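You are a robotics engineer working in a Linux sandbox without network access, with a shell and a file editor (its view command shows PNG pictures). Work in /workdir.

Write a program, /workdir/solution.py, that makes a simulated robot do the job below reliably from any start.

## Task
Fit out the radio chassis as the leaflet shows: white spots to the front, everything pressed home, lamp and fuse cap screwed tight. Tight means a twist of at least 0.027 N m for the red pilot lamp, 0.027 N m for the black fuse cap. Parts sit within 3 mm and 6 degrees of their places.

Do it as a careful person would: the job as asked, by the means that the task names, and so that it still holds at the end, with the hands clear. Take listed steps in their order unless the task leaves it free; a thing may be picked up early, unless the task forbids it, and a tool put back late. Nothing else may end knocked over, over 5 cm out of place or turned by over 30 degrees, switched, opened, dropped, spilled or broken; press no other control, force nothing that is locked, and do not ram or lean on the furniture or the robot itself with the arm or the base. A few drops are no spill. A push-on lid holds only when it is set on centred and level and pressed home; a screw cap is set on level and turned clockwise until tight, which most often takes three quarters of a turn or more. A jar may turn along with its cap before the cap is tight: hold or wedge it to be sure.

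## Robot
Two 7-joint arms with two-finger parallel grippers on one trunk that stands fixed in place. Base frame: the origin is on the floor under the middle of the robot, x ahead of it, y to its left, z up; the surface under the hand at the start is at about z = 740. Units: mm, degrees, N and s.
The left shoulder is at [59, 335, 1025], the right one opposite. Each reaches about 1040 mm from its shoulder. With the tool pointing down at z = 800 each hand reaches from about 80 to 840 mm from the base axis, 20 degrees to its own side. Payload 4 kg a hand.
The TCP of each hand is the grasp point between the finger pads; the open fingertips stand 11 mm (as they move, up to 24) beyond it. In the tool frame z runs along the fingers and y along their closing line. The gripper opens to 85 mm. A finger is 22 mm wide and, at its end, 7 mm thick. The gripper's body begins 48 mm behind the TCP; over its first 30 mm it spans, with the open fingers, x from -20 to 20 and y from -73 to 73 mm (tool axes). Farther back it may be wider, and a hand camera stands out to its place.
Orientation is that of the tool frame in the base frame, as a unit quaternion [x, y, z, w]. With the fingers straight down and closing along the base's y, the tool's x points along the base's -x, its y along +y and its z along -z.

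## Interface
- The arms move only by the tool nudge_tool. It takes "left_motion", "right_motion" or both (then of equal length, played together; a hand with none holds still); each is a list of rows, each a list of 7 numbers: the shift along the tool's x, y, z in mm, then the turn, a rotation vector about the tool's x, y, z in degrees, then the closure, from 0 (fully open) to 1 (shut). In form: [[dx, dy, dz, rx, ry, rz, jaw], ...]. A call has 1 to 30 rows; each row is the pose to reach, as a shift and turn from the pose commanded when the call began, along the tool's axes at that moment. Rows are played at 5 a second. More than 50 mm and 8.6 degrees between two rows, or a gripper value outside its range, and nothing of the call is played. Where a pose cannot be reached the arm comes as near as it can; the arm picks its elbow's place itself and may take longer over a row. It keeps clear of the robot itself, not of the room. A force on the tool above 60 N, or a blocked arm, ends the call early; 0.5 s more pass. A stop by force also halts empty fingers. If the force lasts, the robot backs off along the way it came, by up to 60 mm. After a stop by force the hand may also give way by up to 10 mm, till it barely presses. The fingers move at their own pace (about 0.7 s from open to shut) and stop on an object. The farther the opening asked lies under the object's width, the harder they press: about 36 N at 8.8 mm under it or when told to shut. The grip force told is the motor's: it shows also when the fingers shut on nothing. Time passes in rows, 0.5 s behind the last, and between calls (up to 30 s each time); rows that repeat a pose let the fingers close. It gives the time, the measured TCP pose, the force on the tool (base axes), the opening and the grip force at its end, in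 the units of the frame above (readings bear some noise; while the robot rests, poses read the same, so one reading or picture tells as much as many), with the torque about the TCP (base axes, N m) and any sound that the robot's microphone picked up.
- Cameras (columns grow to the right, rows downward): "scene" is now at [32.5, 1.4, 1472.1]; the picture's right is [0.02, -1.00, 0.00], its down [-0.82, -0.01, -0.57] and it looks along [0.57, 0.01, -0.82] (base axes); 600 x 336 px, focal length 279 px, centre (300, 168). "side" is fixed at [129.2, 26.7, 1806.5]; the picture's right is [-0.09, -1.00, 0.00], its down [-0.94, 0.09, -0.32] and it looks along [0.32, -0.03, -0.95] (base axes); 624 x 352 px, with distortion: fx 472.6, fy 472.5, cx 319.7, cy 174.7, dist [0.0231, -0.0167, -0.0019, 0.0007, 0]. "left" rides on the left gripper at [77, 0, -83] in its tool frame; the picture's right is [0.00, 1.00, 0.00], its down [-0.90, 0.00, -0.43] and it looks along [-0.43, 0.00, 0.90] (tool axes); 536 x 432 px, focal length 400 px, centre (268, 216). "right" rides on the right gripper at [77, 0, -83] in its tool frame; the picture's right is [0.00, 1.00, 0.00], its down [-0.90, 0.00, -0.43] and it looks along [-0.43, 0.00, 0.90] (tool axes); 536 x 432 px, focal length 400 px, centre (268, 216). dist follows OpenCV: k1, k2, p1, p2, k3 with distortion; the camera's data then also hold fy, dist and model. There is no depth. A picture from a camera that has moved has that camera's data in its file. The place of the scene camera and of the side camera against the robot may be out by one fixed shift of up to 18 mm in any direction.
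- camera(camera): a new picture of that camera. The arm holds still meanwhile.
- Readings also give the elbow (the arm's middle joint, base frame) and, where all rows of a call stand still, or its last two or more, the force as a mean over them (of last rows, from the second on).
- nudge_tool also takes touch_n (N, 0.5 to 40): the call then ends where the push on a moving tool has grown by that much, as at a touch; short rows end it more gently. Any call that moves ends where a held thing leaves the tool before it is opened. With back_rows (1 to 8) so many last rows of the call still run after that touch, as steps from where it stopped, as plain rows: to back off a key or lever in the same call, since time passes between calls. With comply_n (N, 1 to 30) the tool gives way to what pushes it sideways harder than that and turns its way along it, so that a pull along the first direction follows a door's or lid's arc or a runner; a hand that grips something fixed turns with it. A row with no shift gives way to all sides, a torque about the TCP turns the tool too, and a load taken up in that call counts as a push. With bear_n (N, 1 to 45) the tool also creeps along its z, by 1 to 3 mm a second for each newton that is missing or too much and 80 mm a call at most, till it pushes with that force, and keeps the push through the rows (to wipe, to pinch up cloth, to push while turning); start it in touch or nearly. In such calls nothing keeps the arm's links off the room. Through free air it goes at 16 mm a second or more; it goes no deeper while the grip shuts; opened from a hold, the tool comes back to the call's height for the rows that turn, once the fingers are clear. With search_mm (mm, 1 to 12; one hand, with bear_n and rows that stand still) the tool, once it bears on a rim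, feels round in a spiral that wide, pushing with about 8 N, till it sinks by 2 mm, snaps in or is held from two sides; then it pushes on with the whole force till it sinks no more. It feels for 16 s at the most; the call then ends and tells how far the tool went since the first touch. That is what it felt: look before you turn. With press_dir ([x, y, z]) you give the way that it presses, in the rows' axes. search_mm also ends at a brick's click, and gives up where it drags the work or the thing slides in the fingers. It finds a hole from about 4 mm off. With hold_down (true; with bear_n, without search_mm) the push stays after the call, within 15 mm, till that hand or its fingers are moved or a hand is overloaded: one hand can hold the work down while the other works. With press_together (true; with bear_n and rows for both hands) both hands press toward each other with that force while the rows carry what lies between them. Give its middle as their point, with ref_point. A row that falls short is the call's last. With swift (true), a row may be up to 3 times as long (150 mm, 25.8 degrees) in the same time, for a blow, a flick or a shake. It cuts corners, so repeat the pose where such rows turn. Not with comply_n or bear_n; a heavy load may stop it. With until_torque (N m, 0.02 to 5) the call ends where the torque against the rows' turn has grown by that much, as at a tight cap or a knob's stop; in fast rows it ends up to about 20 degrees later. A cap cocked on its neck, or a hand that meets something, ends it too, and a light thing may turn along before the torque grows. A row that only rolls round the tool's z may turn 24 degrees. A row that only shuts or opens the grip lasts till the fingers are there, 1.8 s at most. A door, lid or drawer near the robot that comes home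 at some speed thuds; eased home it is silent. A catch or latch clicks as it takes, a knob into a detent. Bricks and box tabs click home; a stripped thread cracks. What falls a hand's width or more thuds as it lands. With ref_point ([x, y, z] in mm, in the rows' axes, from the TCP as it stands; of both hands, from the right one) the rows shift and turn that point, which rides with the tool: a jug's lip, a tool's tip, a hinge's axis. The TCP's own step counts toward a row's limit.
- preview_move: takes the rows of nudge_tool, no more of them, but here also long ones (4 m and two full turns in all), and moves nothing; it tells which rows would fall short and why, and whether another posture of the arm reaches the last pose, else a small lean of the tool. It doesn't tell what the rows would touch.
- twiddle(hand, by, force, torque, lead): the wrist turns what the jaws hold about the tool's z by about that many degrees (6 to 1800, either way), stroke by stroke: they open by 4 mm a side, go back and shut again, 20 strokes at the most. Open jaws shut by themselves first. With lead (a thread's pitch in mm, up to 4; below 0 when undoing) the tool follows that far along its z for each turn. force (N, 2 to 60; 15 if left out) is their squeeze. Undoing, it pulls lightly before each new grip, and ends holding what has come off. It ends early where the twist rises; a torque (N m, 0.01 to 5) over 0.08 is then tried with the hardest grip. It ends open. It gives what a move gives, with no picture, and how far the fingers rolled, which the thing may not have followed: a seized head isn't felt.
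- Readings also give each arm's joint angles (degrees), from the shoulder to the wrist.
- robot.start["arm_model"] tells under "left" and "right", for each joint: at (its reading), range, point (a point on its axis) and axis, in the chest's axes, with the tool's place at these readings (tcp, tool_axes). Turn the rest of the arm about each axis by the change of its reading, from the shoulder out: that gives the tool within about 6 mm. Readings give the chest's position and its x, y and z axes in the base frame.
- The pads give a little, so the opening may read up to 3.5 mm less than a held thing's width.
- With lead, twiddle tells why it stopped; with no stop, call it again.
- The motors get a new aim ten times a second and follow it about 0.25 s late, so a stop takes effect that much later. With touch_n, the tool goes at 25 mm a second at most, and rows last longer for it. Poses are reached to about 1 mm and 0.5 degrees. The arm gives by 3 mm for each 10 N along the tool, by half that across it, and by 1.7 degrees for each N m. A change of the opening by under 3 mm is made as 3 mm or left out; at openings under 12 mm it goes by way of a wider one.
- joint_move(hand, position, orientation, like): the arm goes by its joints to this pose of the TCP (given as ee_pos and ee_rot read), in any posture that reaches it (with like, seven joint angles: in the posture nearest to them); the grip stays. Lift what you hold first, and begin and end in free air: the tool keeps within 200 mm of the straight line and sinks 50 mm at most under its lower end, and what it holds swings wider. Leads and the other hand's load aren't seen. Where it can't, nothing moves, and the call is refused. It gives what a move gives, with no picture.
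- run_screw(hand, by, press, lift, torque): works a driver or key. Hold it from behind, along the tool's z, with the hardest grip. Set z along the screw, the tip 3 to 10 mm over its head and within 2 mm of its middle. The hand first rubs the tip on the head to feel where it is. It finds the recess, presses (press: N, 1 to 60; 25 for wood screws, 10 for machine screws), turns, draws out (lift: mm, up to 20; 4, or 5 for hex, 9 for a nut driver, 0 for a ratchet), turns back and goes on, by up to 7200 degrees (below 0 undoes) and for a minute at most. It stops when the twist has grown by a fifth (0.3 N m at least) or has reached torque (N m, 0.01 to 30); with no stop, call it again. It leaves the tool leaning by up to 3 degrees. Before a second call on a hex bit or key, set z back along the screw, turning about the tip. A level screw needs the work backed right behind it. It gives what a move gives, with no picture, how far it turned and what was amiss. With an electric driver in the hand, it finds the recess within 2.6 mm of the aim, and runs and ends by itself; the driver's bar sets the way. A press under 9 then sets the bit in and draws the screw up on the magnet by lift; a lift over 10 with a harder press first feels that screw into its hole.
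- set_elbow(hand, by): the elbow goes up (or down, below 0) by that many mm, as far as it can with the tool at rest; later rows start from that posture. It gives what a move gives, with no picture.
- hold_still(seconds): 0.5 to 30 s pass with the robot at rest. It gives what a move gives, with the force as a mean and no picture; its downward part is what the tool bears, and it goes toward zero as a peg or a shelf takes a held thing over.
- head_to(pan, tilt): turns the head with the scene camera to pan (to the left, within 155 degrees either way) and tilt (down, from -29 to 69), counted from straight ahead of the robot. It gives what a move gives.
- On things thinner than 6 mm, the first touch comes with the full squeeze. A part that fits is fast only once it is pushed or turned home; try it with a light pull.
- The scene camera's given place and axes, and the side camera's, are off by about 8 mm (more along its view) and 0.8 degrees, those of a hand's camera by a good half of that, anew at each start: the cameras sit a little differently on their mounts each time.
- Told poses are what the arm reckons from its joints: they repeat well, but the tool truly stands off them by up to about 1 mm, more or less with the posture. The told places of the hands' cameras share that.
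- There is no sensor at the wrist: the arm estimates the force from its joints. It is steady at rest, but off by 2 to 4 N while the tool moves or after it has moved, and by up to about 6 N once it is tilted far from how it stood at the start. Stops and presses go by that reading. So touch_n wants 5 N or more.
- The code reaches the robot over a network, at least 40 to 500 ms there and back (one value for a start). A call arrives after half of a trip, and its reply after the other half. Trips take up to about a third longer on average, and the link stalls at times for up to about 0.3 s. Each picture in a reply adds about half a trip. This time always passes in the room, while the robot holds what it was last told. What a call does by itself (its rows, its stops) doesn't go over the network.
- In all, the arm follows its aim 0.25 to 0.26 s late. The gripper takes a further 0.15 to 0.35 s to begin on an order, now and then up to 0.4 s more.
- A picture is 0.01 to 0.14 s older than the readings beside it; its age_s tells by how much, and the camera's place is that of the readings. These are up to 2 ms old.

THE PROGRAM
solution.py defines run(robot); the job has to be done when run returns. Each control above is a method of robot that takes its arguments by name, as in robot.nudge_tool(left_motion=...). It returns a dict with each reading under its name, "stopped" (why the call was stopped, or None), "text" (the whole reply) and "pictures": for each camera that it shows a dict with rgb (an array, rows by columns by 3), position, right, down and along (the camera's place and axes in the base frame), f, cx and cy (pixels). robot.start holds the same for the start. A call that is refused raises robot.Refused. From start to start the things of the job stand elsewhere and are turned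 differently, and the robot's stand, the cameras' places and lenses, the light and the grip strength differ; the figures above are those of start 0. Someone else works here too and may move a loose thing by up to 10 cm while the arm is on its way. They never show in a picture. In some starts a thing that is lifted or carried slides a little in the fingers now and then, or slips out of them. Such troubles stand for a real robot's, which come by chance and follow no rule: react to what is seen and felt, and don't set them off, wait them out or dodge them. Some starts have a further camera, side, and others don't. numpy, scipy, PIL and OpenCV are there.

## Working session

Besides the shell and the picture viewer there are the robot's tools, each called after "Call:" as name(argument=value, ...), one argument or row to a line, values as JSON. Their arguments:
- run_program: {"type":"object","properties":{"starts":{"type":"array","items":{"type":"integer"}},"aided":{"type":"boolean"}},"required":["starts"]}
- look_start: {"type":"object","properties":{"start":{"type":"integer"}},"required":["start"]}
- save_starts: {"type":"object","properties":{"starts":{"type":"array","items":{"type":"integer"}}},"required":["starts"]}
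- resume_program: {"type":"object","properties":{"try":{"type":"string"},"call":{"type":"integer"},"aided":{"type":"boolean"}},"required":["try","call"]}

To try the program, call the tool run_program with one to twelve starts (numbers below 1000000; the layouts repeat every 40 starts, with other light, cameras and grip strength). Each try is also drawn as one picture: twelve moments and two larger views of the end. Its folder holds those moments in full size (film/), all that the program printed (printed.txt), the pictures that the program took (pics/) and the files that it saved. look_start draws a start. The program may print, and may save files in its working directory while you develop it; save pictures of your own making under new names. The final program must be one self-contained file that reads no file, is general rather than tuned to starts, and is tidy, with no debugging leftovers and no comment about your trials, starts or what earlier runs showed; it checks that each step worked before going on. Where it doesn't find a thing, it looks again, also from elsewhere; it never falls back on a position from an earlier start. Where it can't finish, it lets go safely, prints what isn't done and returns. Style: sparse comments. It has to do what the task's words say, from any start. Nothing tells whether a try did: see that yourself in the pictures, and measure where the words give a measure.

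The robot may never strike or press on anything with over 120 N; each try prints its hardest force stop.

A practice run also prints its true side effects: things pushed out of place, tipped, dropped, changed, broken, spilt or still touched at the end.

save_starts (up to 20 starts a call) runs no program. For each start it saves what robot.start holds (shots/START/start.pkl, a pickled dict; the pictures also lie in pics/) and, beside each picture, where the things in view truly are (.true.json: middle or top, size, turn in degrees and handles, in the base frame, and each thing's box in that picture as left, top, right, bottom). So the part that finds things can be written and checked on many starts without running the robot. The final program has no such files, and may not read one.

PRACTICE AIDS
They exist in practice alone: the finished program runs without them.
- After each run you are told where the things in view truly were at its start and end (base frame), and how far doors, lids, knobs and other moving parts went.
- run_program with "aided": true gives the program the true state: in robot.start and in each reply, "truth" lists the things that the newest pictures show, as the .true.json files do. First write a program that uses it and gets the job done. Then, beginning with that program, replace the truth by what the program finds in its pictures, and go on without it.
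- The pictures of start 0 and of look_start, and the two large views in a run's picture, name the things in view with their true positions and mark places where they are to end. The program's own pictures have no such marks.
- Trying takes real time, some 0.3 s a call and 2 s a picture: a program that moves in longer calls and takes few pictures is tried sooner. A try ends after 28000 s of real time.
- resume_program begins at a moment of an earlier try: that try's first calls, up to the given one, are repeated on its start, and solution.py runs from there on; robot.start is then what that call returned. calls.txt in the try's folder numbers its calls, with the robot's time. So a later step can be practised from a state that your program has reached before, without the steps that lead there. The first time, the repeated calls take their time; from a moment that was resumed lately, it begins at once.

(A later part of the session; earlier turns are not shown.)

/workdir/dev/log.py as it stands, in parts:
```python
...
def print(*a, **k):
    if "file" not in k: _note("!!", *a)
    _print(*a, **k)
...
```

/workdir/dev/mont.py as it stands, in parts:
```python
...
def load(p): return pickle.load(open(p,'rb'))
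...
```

```bash
cd /workdir && sed -n 1,424p src/a_model.py
```

```text
"""Fits out the valve radio chassis in the order of its leaflet.

Lengths are in mm and angles in degrees; poses are 4 x 4 matrices in the base frame.
"""
import itertools
from collections import namedtuple
from contextlib import suppress
from functools import cached_property, lru_cache

import cv2
import numpy as np
from scipy.optimize import least_squares
from scipy.spatial.transform import Rotation

TABLE = 740.0
UP = np.array([0.0, 0.0, 1.0])


class Trouble(Exception):
    """A step did not work out."""


# ---------------------------------------------------------------- geometry

def unit(v):
    v = np.asarray(v, float)
    return v / (np.linalg.norm(v, axis=-1, keepdims=True) + 1e-12)


def wrap(angle, period=360):
    return (angle + period / 2) % period - period / 2


def bearing(v):
    return np.degrees(np.arctan2(v[1], v[0]))


def shift(x=0.0, y=0.0, z=0.0):
    pose = np.eye(4)
    pose[:3, 3] = x, y, z
    return pose


def about(i, j, angle):
    pose = np.eye(4)
    pose[i, i] = pose[j, j] = np.cos(np.radians(angle))
    pose[j, i] = np.sin(np.radians(angle))
    pose[i, j] = -pose[j, i]
    return pose


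def rx(angle):
    return about(1, 2, angle)


def ry(angle):
    return about(2, 0, angle)


def rz(angle):
    return about(0, 1, angle)


def turned(vector):
    pose = np.eye(4)
    pose[:3, :3] = cv2.Rodrigues(np.radians(vector, dtype=float))[0]
    return pose


def nudged(x):
    return shift(*x[:3]) @ rx(x[3]) @ ry(x[4]) @ rz(x[5])


def inverse(pose):
    out = np.eye(4)
    out[:3, :3] = pose[:3, :3].T
    out[:3, 3] = -pose[:3, 3] @ pose[:3, :3]
    return out


def to_world(pose, points):
    return np.asarray(points) @ pose[:3, :3].T + pose[:3, 3]


def to_local(pose, points):
    return (np.asarray(points) - pose[:3, 3]) @ pose[:3, :3]


def lean(pose):
    """Angle between a pose's z axis and straight up."""
    return np.degrees(np.arccos(np.clip(pose[2, 2], -1, 1)))


def box_distance(points, low, high):
    d = np.maximum(np.asarray(low) - points, points - np.asarray(high))
    return np.linalg.norm(np.maximum(d, 0), axis=-1) + np.minimum(d.max(-1), 0)


def circle(x, y, z, radius, count=24):
    """Points and tangents of a level circle."""
    a = np.arange(count) * 2 * np.pi / count
    return (np.c_[x + radius * np.cos(a), y + radius * np.sin(a), z + 0 * a],
            np.c_[-np.sin(a), np.cos(a), 0 * a])


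# ---------------------------------------------------------------- the things of the job

class Shape:
    """A part's body, from a profile of (height, radius, material of the band above).

    z runs from the foot (the pin ends) to the top, and the white spot faces -y. grips are the
    heights at which it can be taken, the best first. stem is the radius that the pins or the
    thread take up. With a depth, the cross-section is a rectangle whose half width is the radius.
    recline is its lean when it lies on its side.
    """

    def __init__(self, profile, grips, stem=0.0, depth=None):
        self.grips, self.stem, self.depth = grips, stem, depth
        self.z, self.r = np.array([p[:2] for p in profile], float).T
        self.base, self.height, self.radius = self.z[0], self.z[-1], self.r.max()
        self.middle = (self.base + self.height) / 2
        self.recline = 90 - bearing([self.z[self.r.argmax()] - self.base, self.radius - self.r[1]])
        levels, materials = [profile[0][:2]], []
        for (z0, r0, material), (z1, r1, _) in zip(profile, profile[1:]):
            steps = int(np.ceil(np.hypot(z1 - z0, r1 - r0) / 4.5))
            levels += list(np.linspace((z0, r0), (z1, r1), steps + 1)[1:])
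            materials += [material] * steps
        section = circle(0, 0, 0, 1, 32)[0]
        if depth:
            side = np.array([(1, y, 0) for y in (-1, -0.77, -0.5, -0.25, 0, 0.25, 0.5, 0.77)])
            section = np.concatenate([to_world(rz(90 * i), side) for i in range(4)]) * [1, depth / self.radius, 0]
        mesh = np.array([section * max(r, 0.01) + UP * z for z, r in levels])
        beside = np.roll(mesh, -1, 1)
        cross = np.cross(beside[1:] - mesh[:-1], mesh[1:] - beside[:-1]) / 2
        self.mesh, self.materials = mesh, np.repeat(np.array(materials)[:, None], 32, 1)
        self.centres = (mesh[:-1] + mesh[1:] + beside[:-1] + beside[1:]) / 4
        self.normals, self.areas = unit(cross), np.linalg.norm(cross, axis=-1)
        if depth:
            self.materials[abs(self.centres[..., 0]) > 0.77 * self.radius] = profile[0][2]
        pins = section * [stem, 2 if depth else stem, 0]
        self.hull = np.r_[mesh[:, ::2].reshape(-1, 3), pins[::4]]
        self.pins = 0.75 * pins[::2] + 4 * UP

    @cached_property
    def rests(self):
        """Ways to rest on a level at the origin, as (manner, poses, heights at which its colour may be centred)."""
        ways = [("level", rx(0)), ("level", rx(self.recline))] + [("leaning", rx(tilt)) for tilt in (35, 70, 110)]
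        ways += [("level", rx(180))] * int(self.height < 80) + [("sunk", rx(0))] * bool(self.stem)
        ways += [("level", rx(90) @ rz(90))] * bool(self.depth)
        rests = []
        for manner, turn in ways:
            pose, upright = turn @ shift(z=-self.middle), abs(turn[2, 2]) > 0.99
            heights = to_world(pose, self.mesh if manner == "sunk" else self.hull)[..., 2]
            spins = range(0, 360, 24) if not upright else range(0, 180, 15) if self.depth else [0]
            slides = [0] if upright else np.array([-0.3, 0, 0.3]) * (self.height - self.base)
            poses = [shift(z=-heights.min()) @ rz(spin) @ shift(y=slide) @ pose for spin in spins for slide in slides]
            rests.append((manner, np.array(poses), [-heights.min(), np.ptp(heights)][:1 + upright]))
        return rests

    def radius_at(self, z):
        return np.interp(z, self.z[1:-1], self.r[1:-1])

    def distance(self, points):
        z = points[..., 2]
        if self.depth:
            side = np.maximum(abs(points[..., 0]) - self.radius, abs(points[..., 1]) - self.depth)
            stem = np.maximum(abs(points[..., 0]) - self.stem, abs(points[..., 1]) - 2)
        else:
            rho = np.hypot(points[..., 0], points[..., 1])
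            side, stem = rho - self.radius_at(z), rho - self.stem
        body = np.maximum(side, np.maximum(self.base - z, z - self.height))
        return np.minimum(body, np.maximum(stem, np.maximum(-z, z - self.base))) if self.stem else body

    def edges(self, eye):
        """The outline, creases and colour borders that the eye sees.

        Returns points, tangents that run anticlockwise round the face beside them, and its material.
        """
        front = ((eye - self.centres) * self.normals).sum(-1) > 0
        beside = np.roll(self.mesh, -1, 1)
        corners = self.mesh[:-1], beside[:-1], beside[1:], self.mesh[1:], self.mesh[:-1]
        found = []
        for k, (by, axis) in enumerate(((1, 0), (-1, 1), (-1, 0), (1, 1))):
            crease = (self.normals * np.roll(self.normals, by, axis)).sum(-1) < 0.6
            border = self.materials != np.roll(self.materials, by, axis)
            chosen = front & (~np.roll(front, by, axis) | (by > 0) & (crease | border))
            chosen &= np.linalg.norm(corners[k + 1] - corners[k], axis=-1) > 0.3
            inner = np.roll(front, by, axis) & ~border
            found.append((corners[k][chosen], corners[k + 1][chosen], np.where(inner, "", self.materials)[chosen]))
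        a, b, materials = map(np.concatenate, zip(*found))
        points = (a + b) / 2
        rays = points[:, None] + unit(eye - points)[:, None] * np.arange(8, 70, 8)[:, None]
        free = self.distance(rays).min(1) > -0.3
        return points[free], unit(b - a)[free], materials[free]


def valve_shape(material, bulb):
    base = [(13, 0, "black"), (13, 14.5, "black"), (33, 14.5, "black"), (33, 13.8, material)]
    return Shape(base + [(z, r, material) for z, r in bulb], (bulb[1][0] + 2, 26), stem=10)


def coil_shape(material, winding):
    return Shape([(13, 0, material), (13, 14, material), (31, 14, "copper"), (31 + winding, 14, material),
                  (64, 14, material), (64, 0, None)], (48, 58, 34, 20), stem=9.5)


def knob_shape(material, radius):
    return Shape([(0, 0, material), (0, radius, material), (13, radius - 0.8, material),
                  (17, radius - 1.8, material), (18, radius / 2, material), (18, 0, None)], (13,))


SLIM_BULB = [(42, 14.5), (64, 16.5), (70, 16.2), (78, 12.2), (86, 11.3), (91, 8.8), (94, 4.8), (95, 0)]
GREY_BULB = [(42, 15), (68, 19), (76, 18.6), (86, 14), (94, 13.2), (100, 10.2), (104, 5), (105, 0)]
CLEAR_BULB = [(42, 15), (71, 20), (79, 19.6), (90, 14.8), (100, 13.8), (107, 10.6), (111, 5.4), (112, 0)]
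LAMP = Shape([(10, 0, "red"), (10, 8, "red"), (23, 8, "red"), (28, 6, "red"), (30.5, 2.8, "red"),
              (31, 0, None)], (23,), stem=4.8)
FUSE_CAP = Shape([(10, 0, "black"), (10, 9, "black"), (26, 8.9, "black"), (26, 0, None)], (23,), stem=4.8)
CAPACITOR = Shape([(13, 0, "orange"), (13, 15, "orange"), (72.5, 15, "orange"), (73, 12.7, "metal"),
                   (73, 0, None)], (54, 66, 38, 22), stem=9.5)
CRYSTAL = Shape([(11, 0, "black"), (11, 11.7, "black"), (15.3, 11.7, "metal"), (35.8, 11.7, "black"),
                 (41, 11.7, "black"), (41, 0, None)], (30, 38, 20), stem=7.5, depth=9.7)
CAN = Shape([(0, 0, "mirror"), (0, 23.5, "mirror"), (61, 23.5, "metal"), (64, 20.5, "metal"),
             (64, 0, None)], (46, 58, 30))

# The chroma of a material in shade and in gloss, and its spread in hue and in brightness.
MATERIALS = {
    "baize": ((-0.18, -0.20, 3.1), (-0.16, -0.15, 4.5), 0.035, 0.30),
    "wood": ((0.19, -0.37, 4.0), (0.13, -0.28, 5.1), 0.028, 0.25),
    "enamel": ((-0.11, 0.02, 3.8), (-0.07, 0.04, 4.7), 0.028, 0.30),
    "paper": ((0.03, -0.09, 4.6), (0.03, -0.09, 5.3), 0.05, 0.25),
    "black": ((0.08, -0.16, 3.0), (0.06, -0.06, 3.8), 0.07, 0.25),
    "grey": ((0.04, -0.08, 4.2), (0.00, -0.02, 4.8), 0.03, 0.20),
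    "metal": ((0.04, -0.08, 4.6), (0.00, -0.01, 5.6), 0.04, 0.25),
    "cream": ((0.10, -0.29, 4.95), (0.07, -0.22, 5.35), 0.02, 0.15),
    "brown": ((0.38, -0.32, 3.7), (0.24, -0.13, 4.4), 0.06, 0.30),
    "gold": ((0.27, -0.78, 4.2), (0.21, -0.54, 4.65), 0.045, 0.30),
    "yellow": ((0.23, -1.45, 4.4), (0.18, -0.85, 4.7), 0.07, 0.35),
    "copper": ((0.68, -0.90, 3.8), (0.44, -0.50, 4.5), 0.10, 0.50),
    "orange": ((0.66, -1.10, 4.15), (0.48, -0.52, 4.45), 0.08, 0.35),
    "red": ((1.25, -0.25, 4.0), (0.70, -0.10, 4.4), 0.11, 0.45),
    "green": ((-0.75, -0.52, 4.1), (-0.40, -0.35, 4.5), 0.07, 0.40),
    "blue": ((-0.45, 0.55, 4.2), (-0.22, 0.28, 4.5), 0.07, 0.45),
}


class Part:
    """kind: screw, push (no pins) or plug. socket: its place on the chassis.

    entry and home are the heights of its foot over the chassis top when it rests on the
    mouth of its socket and when it is home. period: the turn after which it looks the same.
    sure: its pose is up to date. studied: it has been seen from close by, with its white spot if it stands.
    """

    def __init__(self, name, shape, colour, kind, socket, entry=0.0, home=None, period=0):
        self.name, self.shape, self.colour, self.kind = name, shape, colour, kind
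        self.socket, self.entry, self.period = socket, entry, period
        self.home = -shape.base if home is None else home
        self.pose = None
        self.sides = itertools.cycle((0, 120, -120, 60, -60, 180))
        self.sure = self.studied = self.fitted = False

    @property
    def centre(self):
        return to_world(self.pose, UP * self.shape.middle)

    def is_near(self, pose):
        return np.linalg.norm((pose - self.pose)[:3, 2:] * [40, 1]) < 10

    def is_seen_at(self, pose):
        """Takes a pose from the pictures; a round part keeps its supposed turn about its axis."""
        if self.pose is not None and not self.shape.depth:
            pose = pose @ rz(bearing(self.pose[:3, 0] @ pose[:3, :3]))
        self.studied = self.studied and self.sure and self.is_near(pose)
        self.pose, self.sure = pose, True

    def distance(self, points):
        return self.shape.distance(to_local(self.pose, points))

    def hides(self, points, eye):
        toward = unit(eye - points)
        along = ((self.centre - points) * toward).sum(-1, keepdims=True)
        near = np.linalg.norm(points + along * toward - self.centre, axis=-1) < self.shape.height / 2 + 12
        steps = np.maximum(along[near] + np.linspace(-0.6, 0.6, 31) * (self.shape.height + 10), 1.5)
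        hidden = np.zeros(near.shape, bool)
        hidden[near] = (self.distance(points[near][:, None] + toward[near][:, None] * steps[..., None]) < 0.5).any(-1)
        return hidden

    def bounds(self):
        ends = to_world(self.pose, [0 * UP, self.shape.height * UP])
        return ends.min(0) - self.shape.radius, ends.max(0) + self.shape.radius


def leaflet_steps():
    def plug(name, shape, colour, socket):
        return Part(name, shape, colour, "plug", socket, period=360)

    small_knob = knob_shape("brown", 13)
    return [
        [Part("pilot lamp", LAMP, "red", "screw", (56, -68), 11, 2),
         Part("fuse cap", FUSE_CAP, "black", "screw", (138, -12), 11, 2)],
        [Part("tuning knob", knob_shape("cream", 19), "cream", "push", (-122, -68), 16, 4),
         Part("volume knob", small_knob, "brown", "push", (-60, -68), 16, 4),
         Part("tone knob", small_knob, "brown", "push", (-4, -68), 16, 4)],
        [plug("capacitor", CAPACITOR, "orange", (88, -6)),
         Part("crystal", CRYSTAL, "black", "plug", (118, -66), period=180)],
        [plug("blue coil", coil_shape("blue", 8), "blue", (22, 0)),
         plug("yellow coil", coil_shape("yellow", 14), "yellow", (-50, 0)),
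         plug("green coil", coil_shape("green", 20), "green", (-122, 0))],
        [Part(f"can over the {colour} coil", CAN, "metal", "push", (x, 0), 8, 0)
         for colour, x in (("green", -122), ("yellow", -50), ("blue", 22))],
        [plug("clear valve", valve_shape("glass", CLEAR_BULB), "black", (55, 66)),
         plug("grey valve", valve_shape("grey", GREY_BULB), "grey", (-6, 66)),
         plug("gold valve", valve_shape("gold", SLIM_BULB), "gold", (-67, 66)),
         plug("red valve", valve_shape("red", SLIM_BULB), "red", (-128, 66))],
    ]


class Blocks:
    """A solid made of boxes, each given by its lowest and highest corner."""

    def __init__(self, boxes, pose=None):
        self.boxes, self.pose = np.array(boxes, float), pose
        self.corners = np.array([list(itertools.product(*box.T)) for box in self.boxes])

    def distance(self, points):
        local = to_local(self.pose, points)
        return np.min([box_distance(local, *box) for box in self.boxes], 0)

    def bounds(self):
        corners = to_world(self.pose, self.corners)
        return corners.min((0, 1)), corners.max((0, 1))

    def hides(self, points, eye, margin=-0.3):
        start = to_local(self.pose, eye)
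        ray = np.moveaxis(to_local(self.pose, points) - start + 1e-9, -1, 0)
        hidden = np.zeros(points.shape[:-1], bool)
        for low, high in self.boxes + [[-margin], [margin]] - start:
            enter, leave = 0.0, 1.0
            for k in range(3):
                a, b = low[k] / ray[k], high[k] / ray[k]
                enter, leave = np.maximum(enter, np.minimum(a, b)), np.minimum(leave, np.maximum(a, b))
            hidden |= enter < leave
        return hidden


class Board(Blocks):
    """A box on the table, posed by the middle of its top. discs: (x, y, radius, colour) on it."""

    def __init__(self, name, half, height, colour, discs=(), blocks=()):
        super().__init__([((-half[0], -half[1], -height), (half[0], half[1], 0)), *blocks])
        self.name, self.half, self.top = name, np.array(half, float), TABLE + height
        self.colour, self.discs = colour, discs

    def covers(self, points, margin=0.0):
        return (abs(to_local(self.pose, points)[..., :2]) < self.half + margin).all(-1)

    def edges(self):
        curves = [circle(x, y, 0, r) for x, y, r, _ in self.discs]
        corners = np.array([(1, 1, 0), (-1, 1, 0), (-1, -1, 0), (1, -1, 0)]) * [*self.half, 0]
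        for a, b in zip(corners, np.roll(corners, 1, 0)):
            curves.append((np.linspace(a, b, 22)[1:-1], np.tile(unit(b - a), (20, 1))))
        points, tangents = map(np.concatenate, zip(*curves))
        return points, tangents, np.full(len(points), "")


RINGS = [(-128, 66, (135, 42, 38)), (-67, 66, (150, 115, 56)), (-6, 66, (112, 110, 108)),
         (55, 66, (170, 168, 158)), (88, -6, (170, 88, 40))]
RACK_HOLES = [(x, y, 10.3) for y in (0, 90) for x in (-90, -30, 30, 90)] + [(30, -90, 8.2)]
LEAFLET_CORNER = np.array([211, 147, 267])
WOOD, BAKELITE, BAIZE = (160, 130, 90), (80, 56, 46), (62, 82, 64)


def make_boards():
    discs = [(x, y, 21.9, colour) for x, y, colour in RINGS] + [(118, -66, 15, (62, 50, 46))]
    discs += [(x, y, 12.7, BAKELITE) for x, y, _ in RINGS] + [(x, 0, 12.7, BAKELITE) for x in (-122, -50, 22)]
    posts = [(x, -68, 4, 16) for x in (-122, -60, -4)] + [(56, -68, 8.5, 11), (138, -12, 8.5, 11)]
    fittings = [((95, 30, 0), (155, 100, 52))] + [((x - r, y - r, 0), (x + r, y + r, h)) for x, y, r, h in posts]
    return (Board("chassis", (159.5, 99.5), 54, (90, 97, 100), discs, fittings),
            Board("rack", (125, 135), 19, WOOD, [(*hole, (50, 40, 26)) for hole in RACK_HOLES]),
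            Board("tray", (125, 135), 19, WOOD))


def make_leaflet():
    """The leaflet's stand, posed by the middle of the sheet's lower edge."""
    half, depth, height = LEAFLET_CORNER
    return Blocks([((-half - 6, depth * i / 8 - 3, 0), (half + 6, depth + 45, height * (i + 1) / 8 + 4))
                   for i in range(8)])


# ---------------------------------------------------------------- the hand

def tip_length(opening):
    """How far the fingertips stand beyond the TCP."""
    return 24.3 - 57 * (1 - np.sqrt(1 - (opening / 114 - 0.1045) ** 2))


def finger_boxes(opening):
    h, e, wide = opening / 2, tip_length(opening), 61 + 0.15 * opening
    one = [(11, h, h + 7, e - 38, e), (8, h + 7, h + 13.5, e - 40, e - 6), (14, h - 1, h + 16, e - 58, e - 38),
           (14, h + 16, h + 32, e - 60, e - 43), (19, 0.6 * h, (h + 38 + wide) / 2, e - 76, e - 58),
           (20, 20, wide, -95, e - 76)]
    return [box for x, y0, y1, z0, z1 in one
            for box in (((-x, y0, z0), (x, y1, z1)), ((-x, -y1, z0), (x, -y0, z1)))]


CAMERA = (77, 0, -83)
HAND_BOXES = [((-20, -30, -100), (20, 30, -48)), ((-57, -17, -119), (-30, 17, -81)),
              ((62, -22, -116), (100, 22, -80)), ((35, -46, -173), (81, 46, -139))]


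def box_points(low, high, spacing):
    axes = [np.linspace(a, b, int(np.ceil((b - a) / spacing)) + 1) for a, b in zip(low, high)]
    points = np.stack(np.meshgrid(*axes), -1).reshape(-1, 3)
    return points[box_distance(points, low, high) > -1e-6]


@lru_cache(maxsize=None)
def hand_points(opening):
    """Points on the hand and wrist in the tool frame, and the room that each should have."""
    fingers = finger_boxes(opening)
    tips = np.concatenate([box_points(*box, 7.5) for box in fingers[:4]])
    links = np.concatenate([box_points(*box, 14) for box in fingers[4:] + HAND_BOXES])
    wrist = np.concatenate([circle(0, 0, z, 39 if z > -200 else 48, 14)[0] for z in range(-100, -370, -24)])
    return np.r_[tips, links, wrist], np.repeat([0.0, 2.5, 10.0], [len(tips), len(links), len(wrist)])
```

```bash
cd /workdir && cp -r src bak/src_05; python3 -c "
import pickle
s=pickle.load(open('shots/0/start.pkl','rb'))
print(s['arm_model']['left']['range'])"; grep -n "^def \|^class \|    def " src/c_view.py src/d_find.py | cut -c1-170; ls runs | tail -30 | tr '\n' ' '
```

```text
[[-175.0, 175.0], [-126.0, 126.0], [-175.0, 175.0], [2.0, 145.0], [-175.0, 175.0], [-117.0, 117.0], [-175.0, 175.0]]
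src/c_view.py:5:class View:
src/c_view.py:8:    def __init__(self, picture, mount_error=np.zeros(6), gain=np.ones(3), fingers=None):
src/c_view.py:21:    def correct(self, mount_error, gain):
src/c_view.py:28:    def project(self, points, pose=None):
src/c_view.py:32:    def on_level(self, pixels, z):
src/c_view.py:38:    def sample(image, pixels):
src/c_view.py:42:    def sees(self, points, solids=()):
src/c_view.py:51:    def likeness(self, material):
src/c_view.py:61:    def glints(self):
src/c_view.py:67:    def detail(self):
src/c_view.py:73:    def evidence(self, material):
src/c_view.py:85:    def paint(self, image, points, value, rim=3):
src/c_view.py:93:def level_grid(pose, half, cell):
src/c_view.py:99:def chroma(rgb):
src/c_view.py:105:def plan_photo(views, grid, solids=()):
src/c_view.py:114:def match_board(board, views, centre, reach, yaws, cell, solids=()):
src/c_view.py:138:def find_leaflet(views, chassis):
src/c_view.py:158:def find_edges(view, pixels, normals, materials, reach):
src/c_view.py:179:def fit_edges(views, outline, draw, spread, reaches=(5, 4, 3, 2, 1.5)):
src/c_view.py:213:def board_outline(board, view, pose, solids):
src/c_view.py:219:def refine_board(board, pose, views, solids=(), spread=(5, 5, 2)):
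src/c_view.py:220:    def moved(x):
src/c_view.py:229:def calibrate_camera(chassis, views):
src/c_view.py:244:    def chassis_pose(x):
src/c_view.py:247:    def misses(x):
src/c_view.py:256:def colour_gain(chassis, views):
src/d_find.py:5:class Matcher:
src/d_find.py:11:    def __init__(self, shape, views, masks, solids):
src/d_find.py:20:    def rate(self, poses, overrun=0.8):
src/d_find.py:43:    def improve(self, pose, manner):
src/d_find.py:60:def pins_seen(shape, pose, views, solids):
src/d_find.py:71:def bulb_detail(shape, pose, views, solids):
src/d_find.py:83:def refine_part(shape, pose, views, solids, spread, frame=np.eye(4), reaches=(6, 4, 3, 2, 1.5)):
src/d_find.py:89:    def moved(x):
src/d_find.py:92:    def outline(view, x):
src/d_find.py:108:def find_spot(part, pose, view, solids, within=180):
013_start85 013_start86 013_start87 013_start88 013_start89 013_start90 013_start91 014_start120 014_start122 014_start123 015_start124 015_start129 015_start133 015_start142 015_start153 015_start156 016_start142 016_start62 017_start166 017_start167 017_start172 017_start174 017_start176 017_start182 017_start183 017_start184 017_start187 017_start190 017_start196 017_start199 
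```

```bash
cd /workdir && cat dev/log.py | head -70; cat dev/lg.sh dev/around.sh; cat dev/t_plan.py
```

```text
# ---- dev hook: logging
import pickle as _pk, time as _tm
_LOG = {"pics": 0, "t0": _tm.time(), "n": 0, "arms": {}}
np.set_printoptions(suppress=True, linewidth=250)
def _note(*text):
    with open("log.txt", "a") as f: print(*text, file=f)
class _Spy:
    def __init__(self, robot):
        self._r = robot; self.start = robot.start; self.Refused = robot.Refused
    def __getattr__(self, tool):
        def go(**kw):
            _LOG["n"] += 1
            try:
                r = getattr(self._r, tool)(**kw)
            except self._r.Refused as e:
                _note(f"#{_LOG['n']} REFUSED {tool} {e}"); raise
            if tool == "camera":
                cam = kw["camera"]; arm = _LOG["arms"].get(cam); b = _LOG.get("bench")
                pic = dict(r["pictures"][cam]); pic["rgb"] = cv2.imencode(".png", np.asarray(pic["rgb"]))[1]
                rec = dict(pic=pic, cam=cam, truth=r.get("truth"), call=_LOG["n"], state={getattr(t, "name", "leaflet"): t.pose for t in b.solids()} if b else {},
                           fitted=[p.name for p in b.parts if p.fitted] if b else [])
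                if arm: rec.update(pose=arm.pose, opening=arm.opening, mount=arm.mount_error, gain=arm.gain, load=arm.load and arm.load.name, grasp=arm.grasp)
                _pk.dump(rec, open(f"p{_LOG['pics']:03d}.pkl", "wb"))
                _note(f"#{_LOG['n']} PIC{_LOG['pics']} {cam}"); _LOG["pics"] += 1
                if r.get("truth"): _LOG["truth"] = r["truth"]
                return r
            side = kw.get("hand") or ("left" if "left_motion" in kw else "right")
            if side + "_ee_pos" not in r:
                _note(f"#{_LOG['n']} {tool} {r.get('text')}"); return r
            opts = {k: v for k, v in kw.items() if not k.endswith("_motion") and k not in ("like", "position", "orientation", "hand", "press_dir", "ref_point")}
            pose = shift(*r[side + "_ee_pos"]); pose[:3, :3] = Rotation.from_quat(r[side + "_ee_rot"]).as_matrix()
            f = lambda v, d=0: ",".join(f"{x:.{d}f}" for x in v)
            _LOG["clock"] = r["clock"]
            _note(f"#{_LOG['n']} t={r['clock']:.0f} {side[0]} {tool[:5]}{len(kw.get(side + '_motion', []))} {opts or ''} p={f(pose[:3,3],1)} a={f(tilt_and_spin(pose))} w={r[side+'_grip_width']:.1f} F={f(r[side+'_force'])} q={f(r[side+'_joint angles'])} {r.get('heard') or ''} {str(r['stopped'] or '').replace('the force on the tool changed by as much as w', 'TOUCH|').split('|')[0][:150]} {[v for k, v in r.items() if 'since the first' in k or k == 'fingers rolled'] or ''}")
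            return r
        return go
_ainit, _binit = Arm.__init__, Bench.__init__
def _a(self, robot, side):
    _ainit(self, robot, side); _LOG["arms"][side] = self
def _b(self):
    _binit(self); _LOG["bench"] = self
Arm.__init__, Bench.__init__ = _a, _b
_NM = {'black fuse cap':'fuse cap','red pilot lamp':'pilot lamp','tuning knob':'tuning knob','small radio knob':'volume knob','black crystal holder':'crystal','orange capacitor':'capacitor','green plug-in coil':'green coil','yellow plug-in coil':'yellow coil','blue plug-in coil':'blue coil','screening can':'can over the green coil','red radio valve':'red valve','gold radio valve':'gold valve','grey radio valve':'grey valve','clear radio valve':'clear valve'}
def _err(part, pose):
    if pose is None or "truth" not in _LOG: return ""
    P = {p.name: p for p in _LOG["bench"].parts}; c = to_world(pose, UP * part.shape.height / 2)
    tt = [x for x in _LOG["truth"] if x["name"] in _NM and P[_NM[x["name"]]].shape is part.shape]
    if not tt: return "T?"
    x = min(tt, key=lambda x: np.linalg.norm(c - x["centre"]))
    return f"err={(c - x['centre']).round(1)} tilt={lean(pose):.0f}/{x['tilt']} yaw={bearing(pose[:3, 0]):.0f}/{x.get('yaw')}"
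def _hook(cls, name, after):
    if not hasattr(cls, name): return
    inner = getattr(cls, name)
    def outer(*a, **k):
        t = _tm.process_time(); r = inner(*a, **k)
        text = after(r, *a, **k)
        if text: _note("   ", name, text, f"({_tm.process_time() - t:.1f}s)")
        return r
    setattr(cls, name, outer)
_hook(Bench, "recognise", lambda r, b, part, views, *a, **k: f"{part.name} n={len(views)} merit={r[1]:.2f} " + (f"at={r[0][:3,3].round()} lean={lean(r[0]):.0f} " if r[0] is not None else "") + _err(part, r[0]))
def _move(m):
    if not m: return "NONE"
    a, b = m.part.pose @ m.grasp, m.target @ m.grasp
    return f"{m.part.name} {m.purpose.upper()} {m.arm.side} cost={m.cost:.0f} w={m.width:.0f}/{m.opening:.0f} tips={to_world(m.grasp, UP * tip_length(m.width)).round()} from {a[:3,3].round()}{tilt_and_spin(a).round()} to {b[:3,3].round()}{tilt_and_spin(b).round()}"
_hook(Planner, "plan", lambda r, *a: _move(r))
_hook(Planner, "make_room", lambda r, *a: _move(r))
_hook(Fitter, "stroke", lambda r, *a: f"twist={r:.3f}")
_hook(Bench, "is_gone", lambda r, b, part, v: r and part.name)
#!/bin/bash
# lg.sh RUN from to : log lines between calls
f=$(ls -d /workdir/runs/$1* | head -1)/log.txt
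awk -v a=$2 -v b=$3 '/^#/{n=substr($1,2)+0} n>=a && n<=b' $f | sed -E "s/ q=[-0-9,]+ / /; s/'//g; s/stopped in row ([0-9]+) \((left|right) hand\):/r\1/; s/  +/ /g; s/ \([0-9.]+s\)//; s/nudge/n/; s/-0,/0,/g; s/\. / /g; s/\.\]/]/g" | cut -c1-200
#!/bin/bash
# around.sh RUN pattern before after [nth] : log lines round a message
f=/workdir/runs/$1/log.txt; n=$(grep -n "$2" $f | sed -n "${5:-1}p" | cut -d: -f1)
sed -n "$((n-$3)),$((n+$4))p" $f | sed -E "s/ q=[-0-9,]+ / /; s/'//g; s/stopped in row ([0-9]+) \((left|right) hand\):/r\1/; s/  +/ /g; s/\. / /g; s/\.\]/]/g; s/ t=[0-9]+//; s/nudge/n/; s/ \([0-9.]+s\)//; s/-0([], ])/0\1/g" | cut -c1-150
"""planning chains with perfect execution; t_plan.py [-v] RUN..."""
from lib import *
vb='-v' in sys.argv
for d in dirs(*[a for a in sys.argv[1:] if a!='-v']):
    if not os.path.exists(d+'/bench.pkl'): continue
    n=int(d.split('start')[-1]); b,P=bench_of(d)
    class R: start=pickle.load(open(f'/workdir/shots/{n%40}/start.pkl','rb'))
    pl=Planner(b,(Arm(R,'left'),Arm(R,'right'))); line=f'{n%40}:'; t0=time.time(); tm=0
    for step in b.steps:
      for p in step*2:
        if p.fitted: continue
        if p.pose is None: line+=f' {p.name}:UNSEEN'; p.fitted=True; continue
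        s=''
        for k in range(6):
            t=time.time(); m=pl.plan(p) or pl.make_room(p); tm=max(tm,time.time()-t)
            if not m: s+='NONE!!!'; break
            a,z=m.part.pose@m.grasp,m.target@m.grasp
            if vb and (m.purpose!='fit' or m.cost>60): print(f"  {m.part.name} {m.purpose} {m.arm.side} {m.cost:.0f} w={m.width:.0f}/{m.opening:.0f} tips={to_world(m.grasp, UP * tip_length(m.width)).round()} {a[:3,3].round()}{tilt_and_spin(a).round()} roll {np.degrees(np.arcsin(a[2,1])):.0f} > {z[:3,3].round()}{tilt_and_spin(z).round()} {time.time()-t:.1f}s".replace('. ',' ').replace('.]',']'))
            s+=m.purpose[0].upper()+('*' if m.part is not p else '')+f'{m.cost:.0f}'+(f'r{np.degrees(np.arcsin(abs(a[2,1]))):.0f}' if abs(a[2,1])>.1 and m.purpose!='drag' else ''); m.part.pose=m.target
            if m.purpose=='fit': p.fitted=True; break
        if len(s)>3 : line+=f' {p.name.split()[0][:4]}{p.name.split()[-1][0]}:{s}'
    print(line,f'({tm:.0f}s)',flush=True)
```

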